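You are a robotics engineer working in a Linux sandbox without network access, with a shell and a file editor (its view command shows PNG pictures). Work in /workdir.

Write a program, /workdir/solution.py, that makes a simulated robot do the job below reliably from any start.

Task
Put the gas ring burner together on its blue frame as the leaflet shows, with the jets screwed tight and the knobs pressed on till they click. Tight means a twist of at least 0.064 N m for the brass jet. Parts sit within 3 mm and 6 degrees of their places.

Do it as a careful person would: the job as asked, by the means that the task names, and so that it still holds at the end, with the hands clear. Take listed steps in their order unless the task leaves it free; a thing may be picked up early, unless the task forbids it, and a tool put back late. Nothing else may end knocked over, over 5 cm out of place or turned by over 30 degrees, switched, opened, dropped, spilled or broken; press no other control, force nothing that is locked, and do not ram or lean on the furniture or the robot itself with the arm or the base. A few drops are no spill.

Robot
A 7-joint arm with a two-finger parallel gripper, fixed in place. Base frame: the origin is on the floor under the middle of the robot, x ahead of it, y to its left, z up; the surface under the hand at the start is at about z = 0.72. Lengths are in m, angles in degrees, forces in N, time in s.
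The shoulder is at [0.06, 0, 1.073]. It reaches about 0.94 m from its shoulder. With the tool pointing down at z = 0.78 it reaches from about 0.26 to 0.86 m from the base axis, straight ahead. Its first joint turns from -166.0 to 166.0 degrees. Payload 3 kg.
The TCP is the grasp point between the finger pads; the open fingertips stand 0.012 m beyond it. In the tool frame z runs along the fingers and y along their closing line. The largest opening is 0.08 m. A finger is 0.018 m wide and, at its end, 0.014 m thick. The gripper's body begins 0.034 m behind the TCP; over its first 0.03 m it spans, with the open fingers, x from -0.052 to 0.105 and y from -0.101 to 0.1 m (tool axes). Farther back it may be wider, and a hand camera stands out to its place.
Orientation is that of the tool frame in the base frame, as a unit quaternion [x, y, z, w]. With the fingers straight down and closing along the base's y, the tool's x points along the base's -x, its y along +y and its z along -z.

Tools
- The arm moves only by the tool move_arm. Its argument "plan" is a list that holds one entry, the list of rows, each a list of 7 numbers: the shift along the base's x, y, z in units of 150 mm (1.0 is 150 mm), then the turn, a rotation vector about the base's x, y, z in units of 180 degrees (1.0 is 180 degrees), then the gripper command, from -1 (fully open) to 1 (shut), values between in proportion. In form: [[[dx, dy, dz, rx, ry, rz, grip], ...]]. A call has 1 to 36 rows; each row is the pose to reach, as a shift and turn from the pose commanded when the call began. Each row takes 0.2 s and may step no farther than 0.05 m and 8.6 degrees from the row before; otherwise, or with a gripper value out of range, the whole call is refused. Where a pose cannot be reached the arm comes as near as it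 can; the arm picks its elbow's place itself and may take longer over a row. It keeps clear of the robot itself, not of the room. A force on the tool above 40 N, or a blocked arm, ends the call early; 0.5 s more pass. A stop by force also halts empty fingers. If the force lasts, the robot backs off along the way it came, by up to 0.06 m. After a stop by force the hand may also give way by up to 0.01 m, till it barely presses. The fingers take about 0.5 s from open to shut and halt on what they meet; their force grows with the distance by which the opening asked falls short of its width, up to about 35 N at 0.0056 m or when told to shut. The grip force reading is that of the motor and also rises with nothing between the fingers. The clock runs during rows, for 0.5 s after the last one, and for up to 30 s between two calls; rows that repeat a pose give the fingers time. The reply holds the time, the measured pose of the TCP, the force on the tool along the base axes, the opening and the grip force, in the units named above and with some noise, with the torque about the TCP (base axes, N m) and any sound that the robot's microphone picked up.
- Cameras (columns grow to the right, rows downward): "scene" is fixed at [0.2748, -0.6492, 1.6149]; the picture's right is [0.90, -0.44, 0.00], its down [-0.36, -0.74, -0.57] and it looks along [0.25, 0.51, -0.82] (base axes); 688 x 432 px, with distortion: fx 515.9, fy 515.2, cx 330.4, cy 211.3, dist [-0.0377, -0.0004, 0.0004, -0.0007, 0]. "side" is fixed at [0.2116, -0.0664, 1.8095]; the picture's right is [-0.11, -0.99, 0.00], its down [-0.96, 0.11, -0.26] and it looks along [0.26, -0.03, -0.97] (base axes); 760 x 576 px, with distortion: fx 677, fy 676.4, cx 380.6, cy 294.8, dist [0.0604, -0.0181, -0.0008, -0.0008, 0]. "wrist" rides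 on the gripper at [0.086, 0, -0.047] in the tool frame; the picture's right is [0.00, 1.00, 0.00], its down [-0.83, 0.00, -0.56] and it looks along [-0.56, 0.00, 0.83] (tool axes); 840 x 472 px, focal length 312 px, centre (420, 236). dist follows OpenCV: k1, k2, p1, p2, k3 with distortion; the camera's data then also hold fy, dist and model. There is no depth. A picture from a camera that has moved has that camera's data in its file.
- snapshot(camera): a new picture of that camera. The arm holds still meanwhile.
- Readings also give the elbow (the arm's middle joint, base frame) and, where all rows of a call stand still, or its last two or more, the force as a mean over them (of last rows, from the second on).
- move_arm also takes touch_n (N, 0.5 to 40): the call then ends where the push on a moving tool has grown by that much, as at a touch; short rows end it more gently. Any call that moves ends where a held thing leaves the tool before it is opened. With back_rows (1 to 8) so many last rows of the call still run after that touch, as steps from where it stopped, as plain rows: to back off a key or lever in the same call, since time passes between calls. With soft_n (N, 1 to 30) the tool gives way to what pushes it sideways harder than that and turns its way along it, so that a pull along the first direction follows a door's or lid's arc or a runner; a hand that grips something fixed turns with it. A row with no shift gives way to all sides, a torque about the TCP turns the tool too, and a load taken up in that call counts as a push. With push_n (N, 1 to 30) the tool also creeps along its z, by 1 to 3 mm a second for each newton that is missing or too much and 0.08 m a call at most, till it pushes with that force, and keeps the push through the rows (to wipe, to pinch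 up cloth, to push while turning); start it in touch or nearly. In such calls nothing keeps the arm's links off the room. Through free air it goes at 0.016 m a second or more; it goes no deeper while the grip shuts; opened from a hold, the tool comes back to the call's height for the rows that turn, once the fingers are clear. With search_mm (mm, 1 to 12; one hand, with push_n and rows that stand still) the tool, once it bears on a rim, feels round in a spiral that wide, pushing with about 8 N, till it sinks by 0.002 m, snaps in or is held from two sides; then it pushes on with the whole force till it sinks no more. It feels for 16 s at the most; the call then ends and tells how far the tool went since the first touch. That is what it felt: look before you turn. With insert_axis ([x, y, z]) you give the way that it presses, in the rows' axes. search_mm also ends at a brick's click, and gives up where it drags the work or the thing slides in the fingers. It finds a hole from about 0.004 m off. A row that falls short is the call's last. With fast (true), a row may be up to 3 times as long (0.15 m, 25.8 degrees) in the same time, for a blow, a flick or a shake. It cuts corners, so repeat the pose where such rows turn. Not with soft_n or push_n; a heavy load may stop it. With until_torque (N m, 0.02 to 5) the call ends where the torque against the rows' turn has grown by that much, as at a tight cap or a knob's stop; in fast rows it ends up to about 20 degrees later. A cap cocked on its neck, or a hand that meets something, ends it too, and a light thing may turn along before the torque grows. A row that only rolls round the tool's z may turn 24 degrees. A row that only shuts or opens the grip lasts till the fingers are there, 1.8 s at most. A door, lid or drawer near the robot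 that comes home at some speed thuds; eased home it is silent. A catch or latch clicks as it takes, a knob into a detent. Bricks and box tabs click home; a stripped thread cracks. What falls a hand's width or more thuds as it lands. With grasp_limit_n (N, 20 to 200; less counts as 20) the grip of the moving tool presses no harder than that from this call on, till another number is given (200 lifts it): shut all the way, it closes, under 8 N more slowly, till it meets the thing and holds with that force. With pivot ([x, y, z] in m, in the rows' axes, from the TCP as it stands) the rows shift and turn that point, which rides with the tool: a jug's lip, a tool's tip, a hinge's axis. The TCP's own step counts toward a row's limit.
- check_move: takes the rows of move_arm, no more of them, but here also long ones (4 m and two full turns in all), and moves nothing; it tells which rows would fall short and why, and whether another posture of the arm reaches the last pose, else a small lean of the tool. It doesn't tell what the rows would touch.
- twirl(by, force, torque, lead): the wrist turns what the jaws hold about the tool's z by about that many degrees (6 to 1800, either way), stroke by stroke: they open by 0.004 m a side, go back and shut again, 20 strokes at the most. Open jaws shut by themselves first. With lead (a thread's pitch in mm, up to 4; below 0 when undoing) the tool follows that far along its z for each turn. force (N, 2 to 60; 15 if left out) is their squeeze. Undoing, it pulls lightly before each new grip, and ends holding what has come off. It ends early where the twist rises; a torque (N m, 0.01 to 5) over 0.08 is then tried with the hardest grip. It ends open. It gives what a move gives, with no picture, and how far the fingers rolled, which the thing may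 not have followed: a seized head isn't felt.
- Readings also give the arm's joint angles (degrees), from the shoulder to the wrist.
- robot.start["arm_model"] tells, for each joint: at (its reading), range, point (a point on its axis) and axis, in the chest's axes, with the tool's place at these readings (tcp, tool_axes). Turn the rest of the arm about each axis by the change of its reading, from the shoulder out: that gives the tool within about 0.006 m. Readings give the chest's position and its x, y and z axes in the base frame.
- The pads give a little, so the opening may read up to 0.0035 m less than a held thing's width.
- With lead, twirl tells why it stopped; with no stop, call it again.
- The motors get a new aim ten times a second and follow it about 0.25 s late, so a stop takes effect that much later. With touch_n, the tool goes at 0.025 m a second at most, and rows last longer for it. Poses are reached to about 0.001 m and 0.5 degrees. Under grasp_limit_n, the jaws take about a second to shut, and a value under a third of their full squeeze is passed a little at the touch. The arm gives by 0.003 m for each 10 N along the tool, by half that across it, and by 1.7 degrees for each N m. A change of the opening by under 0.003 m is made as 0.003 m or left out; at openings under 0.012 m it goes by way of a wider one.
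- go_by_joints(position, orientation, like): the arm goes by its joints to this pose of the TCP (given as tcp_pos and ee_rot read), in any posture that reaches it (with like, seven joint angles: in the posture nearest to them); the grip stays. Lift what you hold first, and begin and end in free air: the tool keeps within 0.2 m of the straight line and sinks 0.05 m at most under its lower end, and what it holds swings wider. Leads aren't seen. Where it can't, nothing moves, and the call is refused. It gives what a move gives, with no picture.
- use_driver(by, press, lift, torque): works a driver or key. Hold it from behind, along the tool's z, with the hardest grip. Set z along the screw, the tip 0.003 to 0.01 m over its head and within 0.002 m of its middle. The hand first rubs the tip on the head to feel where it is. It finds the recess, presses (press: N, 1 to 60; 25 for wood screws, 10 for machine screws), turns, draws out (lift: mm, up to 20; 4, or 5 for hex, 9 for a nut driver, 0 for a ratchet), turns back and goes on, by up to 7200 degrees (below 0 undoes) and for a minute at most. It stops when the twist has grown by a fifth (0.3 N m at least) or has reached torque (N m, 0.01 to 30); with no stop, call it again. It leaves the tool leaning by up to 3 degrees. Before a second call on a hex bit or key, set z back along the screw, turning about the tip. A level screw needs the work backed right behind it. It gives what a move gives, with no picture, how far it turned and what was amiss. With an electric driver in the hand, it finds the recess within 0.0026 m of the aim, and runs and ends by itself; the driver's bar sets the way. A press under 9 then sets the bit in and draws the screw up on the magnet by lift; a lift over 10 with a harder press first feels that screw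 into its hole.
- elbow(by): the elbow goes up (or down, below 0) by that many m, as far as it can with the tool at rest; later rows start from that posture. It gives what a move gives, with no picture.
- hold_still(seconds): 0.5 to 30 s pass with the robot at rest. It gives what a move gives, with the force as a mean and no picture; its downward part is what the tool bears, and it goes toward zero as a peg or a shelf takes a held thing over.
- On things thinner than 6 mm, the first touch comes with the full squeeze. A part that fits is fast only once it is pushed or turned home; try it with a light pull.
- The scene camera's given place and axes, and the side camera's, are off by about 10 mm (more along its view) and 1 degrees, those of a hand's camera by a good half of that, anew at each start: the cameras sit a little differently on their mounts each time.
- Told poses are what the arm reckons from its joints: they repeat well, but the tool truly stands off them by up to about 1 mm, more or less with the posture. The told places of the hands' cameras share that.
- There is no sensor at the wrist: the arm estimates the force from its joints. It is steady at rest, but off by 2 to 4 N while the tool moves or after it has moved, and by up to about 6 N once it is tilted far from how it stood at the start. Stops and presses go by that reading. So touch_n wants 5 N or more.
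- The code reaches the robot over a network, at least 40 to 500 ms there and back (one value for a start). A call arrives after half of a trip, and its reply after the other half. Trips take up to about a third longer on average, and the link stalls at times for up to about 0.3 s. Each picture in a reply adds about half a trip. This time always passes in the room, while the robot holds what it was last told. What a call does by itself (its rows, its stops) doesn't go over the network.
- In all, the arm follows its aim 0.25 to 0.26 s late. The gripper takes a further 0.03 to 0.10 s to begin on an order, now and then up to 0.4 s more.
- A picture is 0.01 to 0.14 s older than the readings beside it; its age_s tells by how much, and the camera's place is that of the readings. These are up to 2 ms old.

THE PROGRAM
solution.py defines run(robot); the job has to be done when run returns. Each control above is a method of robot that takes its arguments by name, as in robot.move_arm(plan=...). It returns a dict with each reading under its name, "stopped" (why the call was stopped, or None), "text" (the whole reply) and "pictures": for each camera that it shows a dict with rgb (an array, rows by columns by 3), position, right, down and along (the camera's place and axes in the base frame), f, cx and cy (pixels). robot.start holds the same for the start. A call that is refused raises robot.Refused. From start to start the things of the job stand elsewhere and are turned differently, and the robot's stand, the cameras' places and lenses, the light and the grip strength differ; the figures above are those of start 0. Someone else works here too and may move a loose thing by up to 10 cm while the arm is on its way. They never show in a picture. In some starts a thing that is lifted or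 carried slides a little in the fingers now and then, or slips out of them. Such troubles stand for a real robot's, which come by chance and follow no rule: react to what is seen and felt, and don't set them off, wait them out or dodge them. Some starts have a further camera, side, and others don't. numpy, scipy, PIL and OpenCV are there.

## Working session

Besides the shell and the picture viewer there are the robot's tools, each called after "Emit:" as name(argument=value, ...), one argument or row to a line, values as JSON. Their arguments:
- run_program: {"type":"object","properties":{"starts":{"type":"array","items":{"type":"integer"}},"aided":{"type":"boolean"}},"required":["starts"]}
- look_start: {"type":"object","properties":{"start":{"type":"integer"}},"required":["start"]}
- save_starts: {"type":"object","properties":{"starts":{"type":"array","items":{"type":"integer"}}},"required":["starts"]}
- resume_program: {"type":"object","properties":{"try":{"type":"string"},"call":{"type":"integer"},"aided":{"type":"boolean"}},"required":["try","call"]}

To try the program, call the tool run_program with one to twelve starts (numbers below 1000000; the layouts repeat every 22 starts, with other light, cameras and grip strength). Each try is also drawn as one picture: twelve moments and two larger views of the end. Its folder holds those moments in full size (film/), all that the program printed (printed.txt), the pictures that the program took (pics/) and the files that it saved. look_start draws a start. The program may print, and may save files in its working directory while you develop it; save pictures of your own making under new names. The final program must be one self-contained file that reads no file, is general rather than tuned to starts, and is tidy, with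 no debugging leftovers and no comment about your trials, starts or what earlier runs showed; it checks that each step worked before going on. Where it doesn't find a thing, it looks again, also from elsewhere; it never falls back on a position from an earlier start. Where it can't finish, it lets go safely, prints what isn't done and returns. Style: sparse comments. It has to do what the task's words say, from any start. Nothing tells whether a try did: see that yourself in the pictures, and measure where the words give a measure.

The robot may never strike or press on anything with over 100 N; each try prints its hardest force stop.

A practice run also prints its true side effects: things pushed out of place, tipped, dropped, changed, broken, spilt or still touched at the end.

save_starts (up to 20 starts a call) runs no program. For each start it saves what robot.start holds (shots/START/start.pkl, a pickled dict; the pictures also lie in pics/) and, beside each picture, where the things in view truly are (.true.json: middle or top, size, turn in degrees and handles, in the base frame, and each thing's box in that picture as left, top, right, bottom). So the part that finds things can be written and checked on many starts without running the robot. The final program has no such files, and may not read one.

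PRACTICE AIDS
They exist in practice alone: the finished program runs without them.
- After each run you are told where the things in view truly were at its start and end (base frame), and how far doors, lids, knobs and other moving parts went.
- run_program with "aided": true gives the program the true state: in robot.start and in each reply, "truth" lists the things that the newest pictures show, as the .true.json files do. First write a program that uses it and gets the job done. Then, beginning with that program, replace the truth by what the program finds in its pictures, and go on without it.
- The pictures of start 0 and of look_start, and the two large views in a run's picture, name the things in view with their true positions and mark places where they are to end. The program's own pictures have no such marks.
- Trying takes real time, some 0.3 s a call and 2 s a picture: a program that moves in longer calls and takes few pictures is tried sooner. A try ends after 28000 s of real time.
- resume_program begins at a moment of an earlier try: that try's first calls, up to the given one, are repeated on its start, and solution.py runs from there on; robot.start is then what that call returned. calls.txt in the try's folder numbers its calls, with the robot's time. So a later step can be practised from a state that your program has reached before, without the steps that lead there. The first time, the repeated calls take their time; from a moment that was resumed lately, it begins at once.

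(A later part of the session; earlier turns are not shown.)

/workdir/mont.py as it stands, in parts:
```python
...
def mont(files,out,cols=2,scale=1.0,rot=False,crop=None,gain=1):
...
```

```bash
cd /workdir && cat src/g_grasps.py src/h_survey.py src/i_handle.py
```

```text
# ---------------------------------------------------------------- ways to hold the parts

AROUND = range(0, 360, 15)
LEANS = (0, -10, 10, -20, 20, -30, 30, -40, 42)
# For an upright part: its width, the height of the pinch and how far the fingertips reach under that.
WAISTS = {SLEEVE: (25, 27, 10), HEAD: (56, 20, 6), SMALL_CROWN: (47.6, 12, 4.5), KNOB: (31, 13, 9)}
# For a fallen part: its width and the height of the pinch.
GIRTHS = {JET: (15.2, 5), SLEEVE: (25, 22), HEAD: (56, 19), SMALL_CROWN: (47.6, 10), KNOB: (31, 12)}
# The lean from which a part still rights itself.
RIGHTS_ITSELF = {JET: 28, SLEEVE: 19, HEAD: 12, SMALL_CROWN: 25, KNOB: 28, RING: 4, LARGE_CROWN: 4, SUPPORT: 1.5}


def pinch(point, R, below, x=0.0):
    """The tool with `point` (mm) at `x` across the pads and the fingers' lowest corner `below` mm under it."""
    depth = 12 * abs(R[2, 2]) + 9 * abs(R[2, 0])
    z = (below - depth - R[2, 0] * x) / R[2, 2]
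    return Pose((np.array(point) - R @ [x, 0, z]) * MM, R)


def low_pinch(thing, point, R):
    """The tool in a part's axes, pinching one of its points (mm) with the fingertips just over its lowest."""
    point = thing.pose(np.multiply(point, MM)) / MM
    height = point[2] - thing.pose(thing.kind.points)[:, 2].min() / MM
    return thing.pose.inv() * pinch(point, R, np.clip(height - 1.8, 2.2, 8), -4.9 * R[2, 0])


def both_gaps(hands, width):
    """Each (hand, cost) with a roomy opening and, for tight places, a narrow one."""
    return [Grasp(hand, width, width + play, cost + extra) for hand, cost in hands for play, extra in ((14, 0), (7, 0.2))]


def mounting_grasps(kind):
    """Grasps with which an upright part can be mounted, in its own axes."""
    if kind in (RING, LARGE_CROWN):
        middle, width, z, below = (63, 34, 16, 8) if kind is RING else (63.7, 25, 11, 3.4)
        return both_gaps([(Pose(R=rz(a)) * pinch((0, middle, z), tool(yaw, tilt), below), abs(tilt) / 5)
                          for a in AROUND for yaw in (0, 180) for tilt in (0, -10, 10, -20)], width)
    if kind is SUPPORT:
        return both_gaps([(pinch((-3, 0, 70), tool(yaw, tilt), 11), abs(tilt) / 10) for yaw in (0, 180) for tilt in LEANS], 8)
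    if kind is JET:
        return both_gaps([(pinch((0, 0, 6), tool(yaw), 4.2), 0) for yaw in range(0, 360, 60)], 13.5)
    width, z, below = WAISTS[kind]
    return both_gaps([(pinch((0, 0, z), tool(yaw, tilt), below), abs(tilt) / 10) for yaw in AROUND for tilt in LEANS], width)


def from_above(R):
    return R[2, 2] < -0.62 and abs(R[2, 1]) < 0.6


def handling_grasps(thing):
    """Grasps that will do to move a part or to stand it up, in its own axes."""
    kind, pose = thing.kind, thing.pose

    def hands(point, yaws, tilts, cost=0.0):
        return [(low_pinch(thing, point, tool(yaw, tilt)), cost + abs(tilt) / 50) for yaw in yaws for tilt in tilts]

    if kind is JET and pose.lean < 10:
        return both_gaps(hands((0, 0, 6), pose.yaw + np.arange(0, 360, 60), LEANS), 13.5)
    grasps = [g for g in mounting_grasps(kind) if kind is not JET and from_above(pose.R @ g.hand.R)]
    if pose.lean < 10:
        return grasps
    along = heading(pose.R[:, 2])
    if kind in GIRTHS:
        width, z = GIRTHS[kind]
        yaws = (along, along + 180) if pose.lean < 170 else AROUND
        grasps += both_gaps(hands((0, 0, z), yaws, (45, 40, 35, 20, 10, 0, -10, -20, -25)), width)
    if kind is JET:
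        grasps += both_gaps(hands((0, 0, 8.5), (along + 90, along - 90), LEANS[:6], 1.0), 17)
    if kind is SUPPORT:
        for width, turn, z in ((20, 90, 46), (20, 90, 38), (20, 90, 16), (8, 0, 70), (8, 0, 45), (8, 0, 12)):
            axes = [pose.R @ tool(turn + side, tilt) for side in (0, 180) for tilt in range(-180, 180, 15)]
            grasps += both_gaps([(low_pinch(thing, (0, 0, z), R), abs(z - 46) / 20 + 3 * abs(R[2, 1]))
                                 for R in axes if from_above(R)], width)
    return grasps


def tight_grasps(thing):
    """A close-meshed choice of grasps, for a small part that is hemmed in."""
    ways = [(tool(yaw, tilt), 1 + abs(tilt) / 50) for yaw in range(0, 360, 5) for tilt in range(-30, 46, 5)]
    if thing.kind is JET:
        return [Grasp(low_pinch(thing, (0, 0, 7), R), 16.5, 27, cost) for R, cost in ways]
    if thing.kind not in WAISTS or thing.pose.lean > 10:
        return []
    width, z, below = WAISTS[thing.kind]
    point = (0, 0, z + 4 * (thing.kind is SLEEVE))
    return [Grasp(pinch(point, R, below, -4.9 * R[2, 0]), width, width + 7, cost) for R, cost in ways]


# ---------------------------------------------------------------- getting about and finding things

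SURVEY = [(-200, -200), (50, -270), (60, 380), (-210, 300)]


class Scout:
    def __init__(self, robot):
        self.arm = Arm(robot)
        self.bench = Bench(self.arm)
        self.eyes = Eyes(self.arm, self.bench)

    def bearing(self, point):
        return heading(point - self.arm.chain.shoulder)

    def travel(self, goal, opening=None):
        arm, bench = self.arm, self.bench
        path = bench.route(goal, opening, roundabout=True)
        if path is None:
            raise Trouble("no free way")
        if opening is not None:
            arm.grip = 1 - opening / 0.04
        if not arm.follow(path):
            raise Trouble(f"the arm was stopped: {arm.stopped}")
        upright = arm.chain.solve(arm.pose)
        if upright is not None and norm(arm.chain.forward(upright)[1][3] - arm.reply["elbow"]) > 0.07:
            arm.take(arm.robot.elbow(by=0.3))
        if norm(arm.pose.p - goal.p) > 3 * MM and not (arm.line(goal) and norm(arm.pose.p - goal.p) < 5 * MM):
            raise Trouble("the arm fell short")

    def view_of(self, target, distance, turn=0, tilt=0, opening=None):
        """A picture of a point from about that far, turned by about `turn` from the arm's own direction."""
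        bench = self.bench
        ways = itertools.product((1, 1.2, 1.45, 1.8), (0, -25, 25, -50, 50, -90, 90), (0, -12, 12, -25, 25, -40))
        ways = sorted(ways, key=lambda w: 100 * (w[0] - 1) + abs(w[1]) / 2 + abs(w[2]))
        for k, (far, swerve, lean) in enumerate(ways[:40] + ways):
            R = tool(self.bearing(target) + turn + swerve, tilt + lean)
            hand = Pose(target - R @ (CAMERA.p + far * distance * CAMERA.R[:, 2]), R)
            if hand.p[2] > bench.floor and bench.access(hand, 0.08, rise=0.05) > 0.012 and bench.route(hand, opening, k >= 40):
                self.travel(hand, opening)
                return self.eyes.look()
        raise Trouble("no place to look from")

    def find_frame(self, views):
        arm, eyes = self.arm, self.eyes
        for turn in (0, 0, -40, 40, -80, 80):
            middle = spot_frame(views)
            if middle is None:
                arm.line(Pose(arm.pose.p, tool(self.bearing(arm.pose.p) + turn, -10)))
                views = [View(arm.robot.snapshot(camera="scene")["pictures"]["scene"]), eyes.look()]
                continue
            yaw = self.bearing(middle)
            goal = Pose(middle - rz(yaw)[:, 0] * 0.12 + 0.27 * UP, tool(yaw, 15))
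            arm.follow(swing(arm.pose, goal, arm.chain.shoulder, wrap(yaw + 90 - heading(arm.pose.R[:, 1]))))
            views = [eyes.look()]
            middle = spot_frame(views)
            if middle is not None:
                frame = Thing(FRAME, Pose(middle))
                fits = [eyes.measure(frame, views, Pose(middle, rz(a)), (8, 8, 0, 0, 0, 10), (16, 10, 6, 3), FRAME.outlines[:1])
                        for a in range(0, 360, 15)]
                best = max(fits, key=lambda f: f.share)
                if best.share > 0.7:
                    frame.pose = best.pose
                    return frame, views[0]
        raise Trouble("the blue frame is not to be seen")

    def get_bearings(self):
        """Finds the frame and the camera's true seat; gives pictures of the whole worktop."""
        arm, bench, eyes = self.arm, self.bench, self.eyes
        first = eyes.wrist_view(arm.robot.start)
        if eyes.find_pads(first):
            first.cam = first.hand * eyes.mount
        fixed = [View(pic) for name, pic in arm.robot.start["pictures"].items() if name != "wrist"]
        bench.frame, overview = self.find_frame(fixed + [first])
        bench.origin = bench.frame.pose
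        bench.things = [bench.frame] + [Thing(LEAFLET, bench.origin * Pose([0.12, y, 0])) for y in (-0.14, 0.14)]
        bench.floor = bench.top + 0.13
        views = [overview] + self.survey()
        middle = bench.frame.pose([-0.04, 0, 0.03])
        views += [self.view_of(middle, 0.22, turn, tilt) for turn, tilt in ((85, 10), (0, -10), (-75, 10))]
        arm.jaws(0.016)
        narrow = eyes.look()
        if eyes.calibrate(views, [first, overview, views[-1], narrow]).share < 0.6:
            raise Trouble("the frame's outline does not fit the pictures")
        for view in views:
            view.cam = view.hand * eyes.mount
        eyes.find_leaflet(views)
        return views

    def survey(self, shift=(0, 0), turn=0):
        return [self.view_of(self.bench.origin([*np.add(at, shift) * MM, 0]), 0.34, turn, 15, 0.08) for at in SURVEY]


# ---------------------------------------------------------------- taking parts up and setting them down

class Handler(Scout):
    def __init__(self, robot):
        super().__init__(robot)
        self.width, self.lost_at, self.setbacks = 0.0, None, 0

    def lose(self, thing, near=None):
        self.lost_at = thing.middle if near is None else near
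        self.bench.things.remove(thing)
        return Trouble(f"the {thing.kind.name} is not where it was")

    def take_stock(self, view):
        """Forgets a loose part that the picture should show and does not."""
        for thing in self.bench.loose():
            if self.eyes.sight(view, thing) > 4:
                fit = self.eyes.settle(thing, [view], doubt=4, turn=False)
                if DEBUG and not fit.sound: print('  gone?', thing.kind.name, '%.2f %d' % (fit.share, fit.count), 'sight %.1f' % self.eyes.sight(view, thing), self.arm.robot.versus(thing.kind, thing.pose, view))
                if fit.share < 0.35:
                    raise self.lose(thing)

    def inspect(self, thing, grasp):
        """Measures a part from just short of the grasp; True if it is about where it was thought to be."""
        bench, eyes, hand = self.bench, self.eyes, thing.pose * grasp.hand
        stands = [hand.shifted(way * far) for far in (0.07, 0.1, 0.14) for way in (-hand.R[:, 2], UP)]
        stands = [p for p in stands if bench.room(p, grasp.gap) > 0.005 and bench.posture(p) is not None]
        if stands:
            self.travel(stands[0], grasp.gap)
            view = eyes.look()
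        else:
            view = self.view_of(thing.middle, 0.18, opening=grasp.gap)
        guesses = [thing.pose] + (rests(JET, thing.foot) if thing.kind is JET else [])
        fit = eyes.settle(thing, [view], guesses, turn=False)
        if DEBUG: print('  inspect', thing.kind.name, np.round((fit.pose([0, 0, thing.kind.height / 2]) - thing.middle) / MM, 1), 'share %.2f n %d err %.2f' % (fit.share, fit.count, fit.error), self.arm.robot.versus(thing.kind, fit.pose, view))
        if not fit.sound:
            fit = eyes.settle(thing, [self.view_of(thing.middle, 0.2, 0, 10, 0.08)], guesses, turn=False)
            if DEBUG: print('  again %.2f' % fit.share)
        if not fit.sound:
            raise self.lose(thing)
        before, thing.pose = thing.pose, fit.pose
        if not self.setbacks:
            self.take_stock(view)
        return norm(before.p - fit.pose.p) < 0.008 and norm(before.R[:, 2] - fit.pose.R[:, 2]) < 0.3

    def still_there(self, thing):
        view = self.eyes.look()
        fit = self.eyes.settle(thing, [view], doubt=2, turn=False)
        if DEBUG: print('  close', np.round((fit.pose.p - thing.pose.p) / MM, 1), '%.2f %d' % (fit.share, fit.count), 'sight %.1f' % self.eyes.sight(view, thing), self.arm.robot.versus(thing.kind, fit.pose, view))
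        return not self.eyes.sight(view, thing) or fit.share > 0.5 and norm(fit.pose.p - thing.pose.p) < 3 * MM

    def pick(self, thing, planner):
        """Takes a part up as planner(thing) says, and gives the goal of that plan."""
        plan = planner(thing)
        for wary in (True, True, False, False):
            if not plan:
                break
            steady = self.inspect(thing, plan[0])
            plan = planner(thing)
            if plan and steady:
                grasp, goal, _ = plan
                self.travel((thing.pose * grasp.hand).withdrawn(0.025), grasp.gap)
                if not wary or self.still_there(thing):
                    self.take(thing, grasp)
                    return goal
        raise Trouble(f"the {thing.kind.name} cannot be taken as it lies")

    def take(self, thing, grasp):
        arm, bench, hand = self.arm, self.bench, thing.pose * grasp.hand
        if not self.descend(hand):
            arm.line(arm.pose.withdrawn(0.04))
            raise Trouble(f"the fingers met something at the {thing.kind.name}")
        arm.jaws(0)
        if DEBUG: print('  shut %.1f of %.1f' % (arm.opening / MM, grasp.width / MM), 'tilt %.0f roll %.0f' % tuple(np.degrees(np.arcsin(hand.R[2, :2]))), 'grip', arm.reply['grip_force'], 'off', np.round((arm.pose.p - hand.p) / MM, 1))
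        if abs(arm.opening - grasp.width) > 3.5 * MM:
            arm.jaws(max(grasp.gap, arm.opening + 4 * MM))
            arm.line(arm.pose.withdrawn(0.04))
            raise Trouble(f"the fingers did not get hold of the {thing.kind.name}")
        bench.held, bench.in_hand, self.width = thing, grasp.hand.inv(), arm.opening
        bench.in_hand.p += (arm.pose.inv() * hand).p * [1, 0, 1]
        if not arm.shift(0.03 * UP, step=0.015):
            raise Trouble(f"the {thing.kind.name} did not come up: {arm.stopped}")

    def descend(self, hand, force=8):
        """Goes to a pose, ready to stop at a touch; True if it got there."""
        for more in (0, 3):
            if self.arm.line(hand, step=0.005, touch_n=force + more) or norm(self.arm.pose.p - hand.p) < 1.2 * MM:
                return True
            if DEBUG: print('  touch %.1f above' % ((self.arm.pose.p - hand.p)[2] / MM), self.arm.stopped[:60], self.arm.force)
        return False

    def holding(self):
        return self.bench.held is not None and self.arm.opening > self.width - 4 * MM

    def check_grip(self, view):
        """Brings what is known of the held part's place between the pads up to date."""
        bench = self.bench
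        if not self.holding():
            raise Trouble(f"the {bench.held.kind.name} has slipped out")
        fits = [self.eyes.measure_held(view, *doubt) for doubt in ((0.1, 0.4, 0.3), (4, 0.4, 1), (4, 3, 6))]
        if DEBUG: print('  held', *['%s %.2f/%.2f' % (np.round(f.x[[0, 2, 4]] * [1e3, 1e3, 1], 1), f.share, f.error) for f in fits], self.arm.robot.versus(bench.held.kind, self.arm.pose * bench.in_hand, view))
        best = fits[int(np.argmax([f.quality - penalty for f, penalty in zip(fits, (0, 0.12, 0.25))]))]
        if best.sound:
            bench.in_hand = best.pose

    def release(self, rise=0.06):
        arm, bench = self.arm, self.bench
        thing, hand = bench.held, arm.pose
        gaps = [self.width + play * MM for play in (12, 8, 5)]
        gap = next((g for g in gaps if bench.room(hand, g) > 2 * MM), self.width + 3.4 * MM)
        thing.pose, bench.held = hand * bench.in_hand, None
        arm.jaws(gap)
        hooked = any(bench.room(hand.raised(h), gap) < 0 for h in (0.008, 0.016, 0.024))
        clear = hand.shifted(-0.025 * hand.R[:, 2]) if hooked else hand.raised(0.016)
        arm.follow(between(arm.pose, clear, 0.008) + between(clear, clear.raised(rise - 0.016)))

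    def landing(self, in_hand, kind, spot, R):
        """The part's pose as it comes down on a spot, with the tool's axes R and the fingertips clear."""
        part = Pose(R=R) * in_hand
        low = min(part(kind.points)[:, 2].min() - 0.5 * MM, (finger_points(0.02) @ R.T)[:, 2].min() - 1.6 * MM)
        return Pose([spot[0], spot[1], spot[2] + part.p[2] - low], part.R)

    def resting_goals(self, thing):
        """For each grasp, places to leave a part: upright where that can be done, else where it can be stood up next."""
        bench, kind = self.bench, thing.kind
        spots, swerves, known = bench.free_spots(thing), range(-180, 180, 30), {}
        standing_ways = [(0, 45)] if kind is SUPPORT else [(0, 40), (180, -20)]

        def can_be_stood(k, along):
            if (k, along) not in known:
                known[k, along] = any(
                    all(bench.access(pinch((0, 0, 7), tool(along + yaw + off, tilt), 5.2).shifted(spots[k]), 0.04, [thing]) > 5 * MM
                        for off in (-12, 12)) for yaw, tilt in standing_ways)
            return known[k, along]

        def goals(grasp):
            in_hand = grasp.hand.inv()
            upright = np.degrees(np.arctan2(in_hand.R[0, 2], -in_hand.R[2, 2]))
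            tilts = [t for t in (upright, wrap(upright + 90), wrap(upright - 90)) if -50 < t < 66]
            leans = [(Pose(R=tool(0, t) @ in_hand.R).lean, t) for t in tilts + [48, 42, 35, 30, 20, 10, 0, -10, -20, -25, -28]]
            ways = [(lean / 20, t) for lean, t in leans if lean < RIGHTS_ITSELF[kind]]
            if not ways:
                ways = [min((6 + abs(lean - 90) / 5, t) for lean, t in leans)]
            for cost, k, tilt, swerve in sorted((c + abs(s) / 100 + k / 6, k, t, s)
                                                for c, t in ways for s in swerves for k in range(len(spots)))[:80]:
                goal = self.landing(in_hand, kind, spots[k], tool(self.bearing(spots[k]) + swerve, tilt))
                if goal.lean < 35 or can_be_stood(k, round(heading(goal.R[:, 2]), -1)):
                    yield cost, goal
        return goals

    def moving_plan(self, thing):
        bench, goals = self.bench, self.resting_goals(thing)
        return bench.plan(thing, handling_grasps(thing), goals) or bench.plan(thing, tight_grasps(thing), goals)

    def next_to_move(self, things):
        """One of the parts, if it can be moved; else a neighbour that is in its way."""
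        for thing in things:
            if self.moving_plan(thing):
                return thing
        for thing in things:
            for other in self.bench.blockers(thing, handling_grasps(thing) + tight_grasps(thing)):
                if self.moving_plan(other):
                    return other
        self.lose(things[0])
        raise Trouble(f"the {things[0].kind.name} cannot be got at")

    def set_down(self, goal):
        arm, bench = self.arm, self.bench
        thing, hand = bench.held, goal * bench.in_hand.inv()
        self.travel(hand.raised(0.02))
        self.check_grip(self.eyes.look())
        if goal.lean < 2:
            hand = goal * bench.in_hand.inv()
        hand = self.landing(bench.in_hand, thing.kind, np.r_[goal.p[:2], bench.top], hand.R) * bench.in_hand.inv()
        self.descend(hand, 7)
        if not self.holding():
            raise Trouble(f"the {thing.kind.name} has slipped out")
        self.release(0.04)
        thing.pose = at_rest(thing.kind, thing.pose, bench.top)

    def put_aside(self):
        """Leaves the held part on a free spot of the worktop."""
        bench = self.bench
        thing, grasp = bench.held, Grasp(bench.in_hand.inv(), self.width / MM, 0, 0)
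        for _, goal in self.resting_goals(thing)(grasp):
            hand = goal * grasp.hand
            if bench.access(hand, self.width + 3 * MM) > 0 and bench.route(hand.raised(0.02), roundabout=True):
                return self.set_down(goal)
        raise Trouble(f"no place to leave the {thing.kind.name}")
```

```bash
cd /workdir && cat src/j_job.py spy.py mk.sh ed.py ld.py
```

```text
# ---------------------------------------------------------------- the job

TIGHT = 0.10
HIDDEN_BY = {SLEEVE: RING, RING: LARGE_CROWN, HEAD: SMALL_CROWN}
# A part that is held by its rim would tip if it were rubbed into place, so it is tried at spots round about.
TRIES = [Pose([x * MM, y * MM, 0], rz(a)) for x, y, a in
         ((0, 0, 0), (0, 0, 0), (0, 0, 1.2), (0, 0, -1.2), (1.2, 0, 0), (-1.2, 0, 0), (0, 1.2, 0), (0, -1.2, 0))]


class Job(Handler):
    def open_seats(self):
        filled = [t.seat for t in self.bench.mounted()]
        return [seat for seat in SEATS if seat not in filled]

    def find_parts(self, views=()):
        """Searches the pictures, then looks again from more and more places, till no part is missing."""
        near, self.lost_at = self.lost_at, None

        def looks():
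            yield list(views)
            if near is not None:
                yield [self.view_of(near, 0.27, turn, tilt, 0.08) for turn, tilt in ((-60, 0), (0, 25), (60, 0))]
            for shift, turn in (((0, 0), 0), ((-70, 60), 50), ((40, -50), -50)):
                yield self.survey(shift, turn) + [self.view_of(self.bench.origin([-0.15, 0, 0]), 0.34, turn, 15)]

        for more in looks():
            if more and Search(self.eyes, more).run():
                return

    def mounting_plan(self, thing, seat):
        bench = self.bench
        if thing.pose.lean > 10:
            return None
        poses = [bench.frame.pose * seat.pose * Pose(R=rz(a)) for a in seat.turns]

        def goals(grasp):
            return sorted([(bench.twist(p * grasp.hand), p) for p in poses], key=lambda g: g[0])

        return bench.plan(thing, mounting_grasps(thing.kind), goals)

    def fetch(self, seats):
        """Takes up a part for one of the seats; gives that seat and the part's pose on it, in the frame's axes."""
        bench, kind = self.bench, seats[0].kind
        for _ in range(10):
            things = sorted(bench.loose(kind), key=lambda t: (t.pose.lean > 10, norm(t.middle - bench.chain.shoulder)))
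            if not things:
                raise Trouble(f"no {kind.name} is to be seen")
            on_top = [t for t in bench.loose() if t.foot[2] > bench.top + 0.012 and t.kind is not kind]
            for seat, thing in itertools.product(seats, [] if on_top else things):
                if self.mounting_plan(thing, seat):
                    if kind is RING:
                        self.find_bosses(thing)
                    return seat, bench.frame.pose.inv() * self.pick(thing, lambda part: self.mounting_plan(part, seat))
            self.set_down(self.pick(self.next_to_move(on_top or things), self.moving_plan))
        raise Trouble(f"the {kind.name} cannot be brought to hand")

    def find_bosses(self, ring):
        views = [self.view_of(ring.middle, 0.2, turn, -15, 0.08) for turn in (-50, 0, 50)]
        fit = self.eyes.settle(ring, views)
        if DEBUG: print('  ring', '%.2f' % fit.share, self.arm.robot.versus(RING, fit.pose, views[0]))
        if not fit.sound:
            raise self.lose(ring)
        ring.pose = fit.pose

    def above(self, goal):
        """How far the held part is over its goal."""
        return (self.arm.pose * self.bench.in_hand).p[2] - goal.p[2]

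    def feel_in(self, force, width):
        self.arm.rows([(np.zeros(3), np.zeros(3))] * 3, push_n=force, search_mm=width, insert_axis=[0, 0, -1])
        if DEBUG: self.arm.robot.show('search')

    def insert(self, seat, place, offset):
        """Lowers the held part onto its seat; True if it went in."""
        arm, bench, eyes = self.arm, self.bench, self.eyes
        self.travel((bench.frame.pose * place * bench.in_hand.inv()).raised(seat.entry + 0.012))
        view = eyes.look()
        self.check_grip(view)
        eyes.track_frame([view])
        goal = bench.frame.pose * place
        hand = goal * offset * bench.in_hand.inv()
        if bench.room(hand, self.width + 3 * MM) < 0.5 * MM or bench.posture(hand) is None:
            raise Trouble(f"the {seat.kind.name} sits badly in the fingers")
        home = {JET: 6 * MM, KNOB: 7 * MM}.get(seat.kind, 1.6 * MM)
        if arm.line(hand.raised(seat.entry + 0.004)):
            arm.line(hand.raised(-0.003), step=0.004, touch_n=7, settle=1)
        if DEBUG: print('  down %.1f' % (self.above(goal) / MM), bool(arm.stopped), arm.force)
        if self.above(goal) > home and self.holding() and seat.kind not in (RING, LARGE_CROWN):
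            self.feel_in(10, 3)
            if DEBUG: print('  felt %.1f' % (self.above(goal) / MM), np.round((arm.pose.p - hand.p) / MM, 1))
        if not self.holding():
            raise Trouble(f"the {seat.kind.name} has slipped out")
        if self.above(goal) < home:
            return True
        arm.line(Pose(np.r_[arm.pose.p[:2], hand.p[2] + seat.entry + 0.012], hand.R), step=0.01)
        return False

    def stroke(self, jet):
        """Where the hand starts its strokes on a jet, and how far each may turn with room to spare."""
        bench, centre = self.bench, jet.pose([0, 0, 0.0155])
        rooms = {yaw: bench.room(Pose(centre, tool(yaw)), 0.025, [jet]) for yaw in range(0, 360, 5)}
        ways = []
        for yaw, angle in itertools.product(rooms, (120, 60)):
            hand = Pose(centre, tool(yaw))
            q = bench.posture(hand)
            spare = -1 if q is None else bench.chain.range[6, 1] - q[6] - angle
            room, wider = (min(rooms[a % 360] for a in range(yaw - angle - more, yaw + more + 1, 5)) for more in (5, 20))
            if spare > 4 and room > 1 * MM:
                merit = min(room / MM, 6) + 3 * (wider > MM) + angle / 40 - abs(spare - 70) / 100
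                ways.append((merit, hand, angle))
        if not ways:
            raise Trouble("there is no room to turn the jet")
        return max(ways, key=lambda way: way[0])[1:]

    def screw(self, jet):
        """Turns a jet that stands on its stud till it is tight."""
        arm, eyes = self.arm, self.eyes
        hand, angle = self.stroke(jet)
        if DEBUG: print('  stroke', angle, 'from %.0f' % (heading(hand.R[:, 1]) - 90))
        self.travel(hand.raised(0.025), 0.024)
        free, tight, rolled = self.descend(hand), False, 0
        while free and not tight and rolled < 1900:
            arm.take(arm.robot.twirl(by=angle, force=20, torque=TIGHT, lead=1.0))
            if DEBUG: print('   tw', arm.reply.get('fingers rolled'), arm.reply.get('strokes'), '%.0f' % wrap(heading(arm.pose.R[:, 1]) - heading(hand.R[:, 1])), np.round((arm.pose.p - hand.p) / MM, 1), arm.stopped or '')
            arm.grip = 1 - max(arm.opening, 0.0226) / 0.04
            tight, rolled = "torque asked" in (arm.stopped or ""), rolled + angle
            free = arm.line(hand)
        arm.shift(0.04 * UP, step=0.015)
        view = eyes.look()
        eyes.track_frame([view])
        if rolled >= 1900 and not tight:
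            raise self.lose(jet)
        if not tight or not eyes.on_seat(jet, [view]):
            raise Trouble("the jet is not screwed home")

    def press(self, knob):
        """Presses a knob home with the shut fingers."""
        arm, clicks = self.arm, self.arm.clicks
        hands = [Pose(knob.pose([0, 0, KNOB.height + 0.012]), tool(self.bearing(knob.middle) + turn)) for turn in (0, 45, -45, 90)]
        hand = max(hands, key=lambda h: self.bench.access(h, 0.006, [knob]))
        self.travel(hand.raised(0.02), 0.006)
        arm.line(hand.raised(-0.02), step=0.003, touch_n=38)
        arm.line(hand.raised(0.05))
        if arm.clicks == clicks:
            raise Trouble("the knob has not clicked")

    def mount(self, seats):
        arm, bench = self.arm, self.bench
        seat, place = self.fetch(seats)
        thing, kind, clicks = bench.held, seat.kind, arm.clicks
        if not any(self.insert(seat, place, offset) for offset in TRIES[:None if kind in (RING, LARGE_CROWN) else 2]):
            raise Trouble(f"the {kind.name} does not go in")
        if kind is KNOB and arm.clicks == clicks:
            self.feel_in(30, 2)
        self.release(0.04 if kind is JET else 0.06)
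        thing.pose, thing.seat = bench.frame.pose * place, seat
        self.finish(thing, arm.clicks > clicks)

    def finish(self, thing, clicked=False):
        """Makes sure that a part just put on is on its seat, and fastens it if it is of that kind."""
        eyes, proud = self.eyes, {JET: 4.5, KNOB: 2}.get(thing.kind, 0)
        view = eyes.look()
        eyes.track_frame([view])
        if not eyes.on_seat(thing, [view], proud) and not eyes.on_seat(thing, self.views_of_work(), proud):
            raise self.lose(thing)
        if thing.kind is JET:
            self.screw(thing)
        if thing.kind is KNOB and not clicked:
            self.press(thing)
        thing.done = True

    def views_of_work(self):
        middle = self.bench.frame.pose([-0.03, 0, 0.05])
        return [self.view_of(middle, 0.25, turn, 10, 0.08) for turn in (40, -40)]

    def look_over(self):
        """Checks the frame's place, and that the parts in sight that merely rest on it are still there."""
        bench, eyes, views = self.bench, self.eyes, self.views_of_work()
        if not eyes.track_frame(views):
            bench.move_frame(self.find_frame(views)[0].pose)
            eyes.track_frame(self.views_of_work())
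            return
        kinds = {t.kind for t in bench.mounted()}
        for thing in bench.mounted():
            if thing.kind not in (JET, KNOB) and HIDDEN_BY.get(thing.kind) not in kinds and not eyes.on_seat(thing, views):
                raise self.lose(thing)

    def clear_up(self):
        """Gets back to an empty hand and a known bench."""
        arm, bench = self.arm, self.bench
        if self.holding():
            self.put_aside()
        elif bench.held:
            dropped, bench.held = bench.held, None
            self.lose(dropped, np.r_[arm.pose.p[:2], bench.top + 0.02])
        if bench.missing():
            self.find_parts()
        self.look_over()
        for thing in bench.mounted():
            if not thing.done:
                self.finish(thing)

    def assemble(self):
        for _ in range(len(SEATS) + 25):
            try:
                if self.setbacks:
                    self.clear_up()
                seats = self.open_seats()
                if not seats:
                    return self.look_over()
                if DEBUG: print('[%.0f s, call %d] %s' % (self.arm.reply['clock'], self.arm.robot.n, seats[0].kind.name)); self.arm.robot.keep(self)
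                self.mount([seat for seat in seats if seat.kind is seats[0].kind])
                self.setbacks = 0
            except (Trouble, self.arm.robot.Refused) as trouble:
                self.setbacks += 1
                if self.setbacks > 7:
                    raise
                print("Trying again:", trouble)
        raise Trouble("too much has gone wrong")

    def let_go(self):
        """Leaves what is held on the worktop, or else as low as it will go, and lifts the hand clear."""
        arm = self.arm
        with contextlib.suppress(Trouble, arm.robot.Refused):
            if self.holding():
                self.put_aside()
        if self.holding():
            arm.line(Pose(np.r_[arm.pose.p[:2], self.bench.top], arm.pose.R), touch_n=7)
            self.release()
        arm.shift(0.08 * UP)


def run(robot):
    if DEBUG: robot = Spy(robot)
    job = Job(robot)
    try:
        views = job.get_bearings()
        if DEBUG: robot.note(job)
        job.find_parts(views)
        job.bench.floor = job.bench.top + 0.06
        job.assemble()
        print("The burner is assembled.")
    except (Trouble, robot.Refused) as trouble:
        job.let_go()
        done = [thing.seat for thing in job.bench.mounted() if thing.done]
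        print(f"Not finished, as {trouble}. Still to do:", ", ".join(seat.kind.name for seat in SEATS if seat not in done))
    finally:
        if DEBUG: robot.save()


import json
np.set_printoptions(precision=4, suppress=True, linewidth=220)
NAMES = {'air sleeve': SLEEVE, 'outer burner ring': RING, 'inner burner head': HEAD, 'large brass crown': LARGE_CROWN, 'small brass crown': SMALL_CROWN, 'pan support': SUPPORT, 'brass jet': JET, 'red valve knob': KNOB}
import builtins
LOG = open('log.txt', 'w')
def print(*a):
    builtins.print(*a, file=LOG); LOG.flush()
    if not str(a[0]).startswith((' ', '[', 'MOUNT', 'FRAME', 'LEAFLET')): builtins.print(*a)


class Spy:
    def __init__(self, robot):
        self.r, self.start, self.Refused = robot, robot.start, robot.Refused
        self.n, self.log, self.last, self.truth, self.truths = 0, {}, robot.start, list(robot.start.get('truth') or []), {}
        self.log[0] = [self.last['tcp_pos'], self.last['ee_rot'], self.last['opening']]
        self.texts = open('texts.txt', 'w'); self.pic = 0; self.job = self.was = None; self.states = {}

    def __getattr__(self, name):
        def call(**kw):
            d = getattr(self.r, name)(**kw); self.n += 1
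            if 'tcp_pos' in d: self.last = d
            if d.get('truth'): self.moved(d['truth']); self.truth = d['truth']
            self.texts.write('#%d %s %s\n   %s\n' % (self.n, name, {k: (len(v[0]) if k == 'plan' else v) for k, v in kw.items()}, ' | '.join(l for l in d['text'].split('\n') if not l.startswith(('chest', 'elbow', 'joints allow')))[:900])); self.texts.flush()
            if self.odd(d, ('stopped', 'fingers rolled', 'strokes', 'mean force')) and name not in ('snapshot', 'elbow'): print('  ~%d' % self.n, self.odd(d, ('stopped', 'mean force')))
            if name == 'snapshot':
                self.log[self.n] = [self.last['tcp_pos'], self.last['ee_rot'], self.last['opening']]; self.truths[self.n] = d.get('truth'); self.pic = self.n
            return d
        return call

    def moved(self, new):
        held = self.job.bench.held if self.job else None
        for b in new:
            old = [a for a in self.truth if a['name'] == b['name']]
            if old and min(norm(np.subtract(a['centre'], b['centre'])) for a in old) > .004 and NAMES.get(b['name']) is not (held.kind if held else None) and NAMES.get(b['name']) is not self.was:
                print('MOVED #%d' % self.n, b['name'], [a['centre'] for a in old if min(norm(np.subtract(a['centre'], c['centre'])) for c in new) > .004], '->', b['centre'], b['tilt'])
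        self.was = held.kind if held else None

    def odd(self, d, more=()):
        return [l for l in d['text'].split('\n') if l and not l.startswith(('clock', 'tcp_pos', 'ee_rot', 'ft_force', 'moment', 'opening', 'grip_force', 'joint angles', 'elbow', 'chest', 'joints allow') + more)]

    def show(self, tag):
        d = self.last
        print('  %s #%d' % (tag, self.n), 'F', d['ft_force'], 'op', d['opening'], self.odd(d))

    def note(self, job):
        self.job = job
        print('MOUNT', [*job.eyes.mount.p.tolist(), *rotvec(job.eyes.mount.R).tolist()])
        print('FRAME', [*job.bench.frame.pose.p.tolist(), job.bench.frame.pose.yaw])
        L = job.bench.things[1].pose
        print('LEAFLET', [*L.p.tolist(), L.yaw])

    def versus(self, kind, pose, view):
        c = pose([-.018, 0, .04]) if kind is SUPPORT else pose([0, 0, kind.height / 2])
        ts = [t for t in self.truth if NAMES.get(t['name']) is kind]
        if not ts: return 'pic %d' % self.pic
        t = min(ts, key=lambda t: norm(t['centre'] - c)); d = (t['centre'] - c) / MM
        R = rz(heading(view.hand.R[:, 1]) - 90)
        y = {RING: wrap(t['yaw'] + 90 - pose.yaw, 180), SUPPORT: wrap(t['yaw'] - pose.yaw)}.get(kind)
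        return 'pic %d TRUE %s tilt %d/%.0f' % (self.pic, np.round(d @ R, 1), t['tilt'], pose.lean) + ('' if y is None else ' yaw %.0f' % y)

    def keep(self, job):
        b = job.bench; L = lambda p: [p.p.tolist(), p.R.tolist()]
        self.states[self.n] = dict(mount=L(job.eyes.mount), origin=L(b.origin), things=[[t.kind.name, L(t.pose), t.seat and SEATS.index(t.seat), t.done] for t in b.things])
        json.dump(self.states, open('states.json', 'w'))

    def save(self):
        json.dump(self.log, open('hands.json', 'w')); json.dump(self.truths, open('truths.json', 'w'))
cd /workdir && cat src/*.py spy.py $1 > solution.py && python -m pyflakes solution.py 2>/dev/null; python -c "import ast;ast.parse(open('/workdir/solution.py').read())"
def sub(f,a,b):
    f='/workdir/src/'+f; s=open(f).read(); assert s.count(a)==1,(f,a,s.count(a)); open(f,'w').write(s.replace(a,b))
def cut(f,a,b,new):
    f='/workdir/src/'+f; s=open(f).read(); i=s.index(a); j=s.index(b,i) if b else len(s); open(f,'w').write(s[:i]+new+s[j:])
from dev import *
import glob as _g
exec(source(sorted(_g.glob('/workdir/src/*.py'))))
class Run:
    def __init__(s,d):
        s.d=d=sorted(_g.glob(f'/workdir/runs/{d}*'),key=len)[0]; s.h={int(k):v for k,v in json.load(open(d+'/hands.json')).items()}
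        fs=sorted([f for f in _g.glob(d+'/pics/*.png') if int(os.path.basename(f).split('_')[0])>0],key=lambda f:int(os.path.basename(f).split('_')[0]))
        s.f=dict(zip(sorted(s.h)[1:],fs)); s.f[0]=d+'/pics/000_wrist.png'
        s.mount=CAMERA
        for l in open(d+('/log.txt' if os.path.exists(d+'/log.txt') else '/printed.txt')):
            if l.startswith('MOUNT'): x=eval(l[5:]); s.mount=Pose(x[:3],rot(x[3:]))
    def pic(s,n,f=None):
        f=f or s.f[n]; p=json.load(open(f[:-3]+'json')); p['rgb']=cv2.imread(f)[...,::-1].copy(); return p
    def view(s,n):
        p,q,op=s.h[n]; v=View(s.pic(n),opening=op)
        if 'wrist' in s.f[n]: v.hand=Pose(p,v.told.R@CAMERA.R.T); v.cam=v.hand*s.mount
        else: v.opening=None
        return v
    def fixed(s): return [View(s.pic(0,f)) for f in sorted(_g.glob(s.d+'/pics/000_s*.png'))]
if __name__=='__main__':
    import argparse
    p=argparse.ArgumentParser();p.add_argument('run');p.add_argument('n',type=int,nargs='+');p.add_argument('-c',type=int,default=3);p.add_argument('-s',type=float,default=1.25);p.add_argument('--crop',type=int,nargs=4,default=[170,130,670,472]);p.add_argument('-f',action='store_true');p.add_argument('-g',type=float,default=1)
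    a=p.parse_args();r=Run(a.run);ims=[]
    for n in a.n:
        im=cv2.imread(r.f[n]); c=a.crop
        if not a.f: im=im[c[1]:c[3],c[0]:c[2]]
        im=np.ascontiguousarray(im); cv2.putText(im,str(n),(4,16),0,.55,(0,255,255),1); ims.append(im)
    mont(ims,'/workdir/v/m.png',a.c,.75 if a.f and a.s==1.25 else a.s,gain=a.g)
```

```bash
cd /workdir && cat dev.py && ls runs/012_start8 runs/012_start8/pics | head -30 && grep -n "snapshot" runs/012_start8/texts.txt | sed -n 50,90p | cut -c1-40 | tr '\n' ' '; python ld.py 012_start8 208 210 212 214 216 218 -f -c 2
```

```text
import sys,pickle,glob,json,os
import numpy as np, cv2
np.set_printoptions(precision=4,suppress=True,linewidth=220)
from mont import mont
def source(files):
    return ''.join(open(f).read() for f in files)
def draw(fit,out,pad=25,size=420,cols=4,gain=1.3):
    sc=fit.scene(fit.x); pts=fit.points(fit.x); ims=[]; k=0; per={}
    for (v,o,*_),uv in zip(fit.marks,pts):
        per.setdefault(v,[]).append((uv,fit.good[k:k+len(uv)])); k+=len(uv)
    for v,l in per.items():
        ims.append(overlay(sc[v][0],np.vstack([a for a,b in l]),np.concatenate([b for a,b in l]),pad,size,gain))
    if out: mont(ims,out,min(cols,len(ims)))
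    return ims
def overlay(view,uv,good=None,pad=25,size=420,gain=1.3):
    if good is None: good=np.ones(len(uv),bool)
    lo=np.maximum(uv.min(0)-pad,0).astype(int); hi=np.minimum(uv.max(0)+pad,view.size).astype(int)
    s=size/max(hi-lo); im=(np.clip(view.rgb[lo[1]:hi[1],lo[0]:hi[0],::-1],0,1)**(1/gain)*255).astype(np.uint8)
    im=np.ascontiguousarray(cv2.resize(im,None,fx=s,fy=s,interpolation=cv2.INTER_CUBIC))
    for p,g in zip(uv,good):
        q=((p-lo+.5)*s-.5); cv2.circle(im,(int(q[0]*8),int(q[1]*8)),8,(0,255,0) if g else (0,0,255),-1,cv2.LINE_AA,3)
    return im
runs/012_start8:
calls.txt
film
film.png
hands.json
log.txt
pics
printed.txt
solution.py
states.json
texts.txt
truths.json

runs/012_start8/pics:
000_scene.json
000_scene.png
000_side.json
000_side.png
000_wrist.json
000_wrist.png
002_wrist.json
002_wrist.png
005_wrist.json
005_wrist.png
007_wrist.json
007_wrist.png
010_wrist.json
010_wrist.png
012_wrist.json
012_wrist.png
455:#228 snapshot {'camera': 'wrist'} 459:#230 snapshot {'camera': 'wrist'} 463:#232 snapshot {'camera': 'wrist'} 467:#234 snapshot {'camera': 'wrist'} 471:#236 snapshot {'camera': 'wrist'} 475:#238 snapshot {'camera': 'wrist'} 479:#240 snapshot {'camera': 'wrist'} 483:#242 snapshot {'camera': 'wrist'} 487:#244 snapshot {'camera': 'wrist'} 491:#246 snapshot {'camera': 'wrist'} 495:#248 snapshot {'camera': 'wrist'} 499:#250 snapshot {'camera': 'wrist'} 509:#255 snapshot {'camera': 'wrist'} 519:#260 snapshot {'camera': 'wrist'} 523:#262 snapshot {'camera': 'wrist'} 527:#264 snapshot {'camera': 'wrist'} 531:#266 snapshot {'camera': 'wrist'} 535:#268 snapshot {'camera': 'wrist'} 539:#270 snapshot {'camera': 'wrist'} 543:#272 snapshot {'camera': 'wrist'} 547:#274 snapshot {'camera': 'wrist'} 551:#276 snapshot {'camera': 'wrist'} 555:#278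 snapshot {'camera': 'wrist'} 559:#280 snapshot {'camera': 'wrist'} 563:#282 snapshot {'camera': 'wrist'} 567:#284 snapshot {'camera': 'wrist'} 571:#286 snapshot {'camera': 'wrist'} 575:#288 snapshot {'camera': 'wrist'} 579:#290 snapshot {'camera': 'wrist'} 583:#292 snapshot {'camera': 'wrist'} 587:#294 snapshot {'camera': 'wrist'} 591:#296 snapshot {'camera': 'wrist'} 597:#299 snapshot {'camera': 'wrist'} 601:#301 snapshot {'camera': 'wrist'} 605:#303 snapshot {'camera': 'wrist'} 609:#305 snapshot {'camera': 'wrist'} 613:#307 snapshot {'camera': 'wrist'} 617:#309 snapshot {'camera': 'wrist'} 621:#311 snapshot {'camera': 'wrist'} 625:#313 snapshot {'camera': 'wrist'} 629:#315 snapshot {'camera': 'wrist'} 
```

View /workdir/v/m.png

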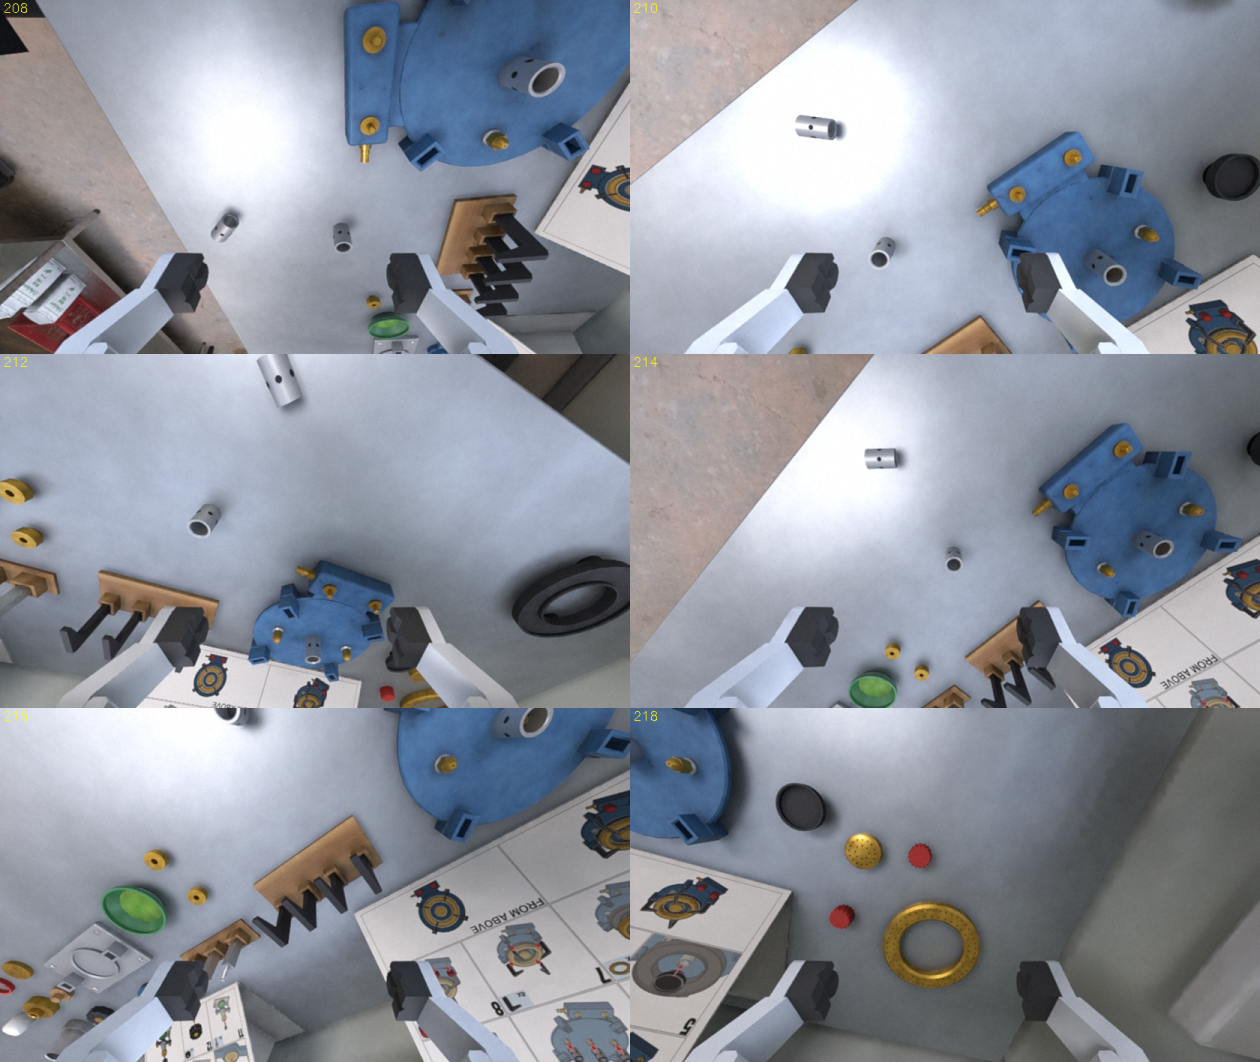

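```bash
cd /workdir && cat mont.py && python -c "
from dev import *
ims=[cv2.imread(sorted(glob.glob(f'shots/{k}/pics/*wrist.png'))[0]) for k in range(0,40,2)]
mont(ims,'v/m.png',5,0.3)
"
```

```text
import sys,cv2,numpy as np
def mont(files,out,cols=2,scale=1.0,rot=False,crop=None,gain=1):
    ims=[]
    for f in files:
        im=cv2.imread(f) if isinstance(f,str) else f
        if crop: im=im[crop[1]:crop[3],crop[0]:crop[2]]
        if rot: im=im[::-1,::-1]
        im=cv2.resize(im,None,fx=scale,fy=scale,interpolation=cv2.INTER_CUBIC if scale>1 else cv2.INTER_AREA)
        if gain!=1: im=(255*(im/255.)**(1/gain)).astype(np.uint8)
        im=np.ascontiguousarray(im)
        if isinstance(f,str): cv2.putText(im,f.split('/')[-1][:-4],(4,14),0,.5,(0,255,255),1)
        ims.append(im)
    h=max(i.shape[0] for i in ims);w=max(i.shape[1] for i in ims)
    ims=[cv2.copyMakeBorder(i,0,h-i.shape[0],0,w-i.shape[1],cv2.BORDER_CONSTANT) for i in ims]
    while len(ims)%cols: ims.append(np.zeros_like(ims[0]))
    cv2.imwrite(out,np.vstack([np.hstack(ims[i:i+cols]) for i in range(0,len(ims),cols)]))
if __name__=='__main__':
    import argparse
    p=argparse.ArgumentParser();p.add_argument('f',nargs='+');p.add_argument('-o',default='/workdir/v/m.png');p.add_argument('-c',type=int,default=2);p.add_argument('-s',type=float,default=1);p.add_argument('-r',action='store_true');p.add_argument('--crop',type=int,nargs=4);p.add_argument('-g',type=float,default=1)
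    a=p.parse_args();mont(a.f,a.o,a.c,a.s,a.r,a.crop,a.g)
```

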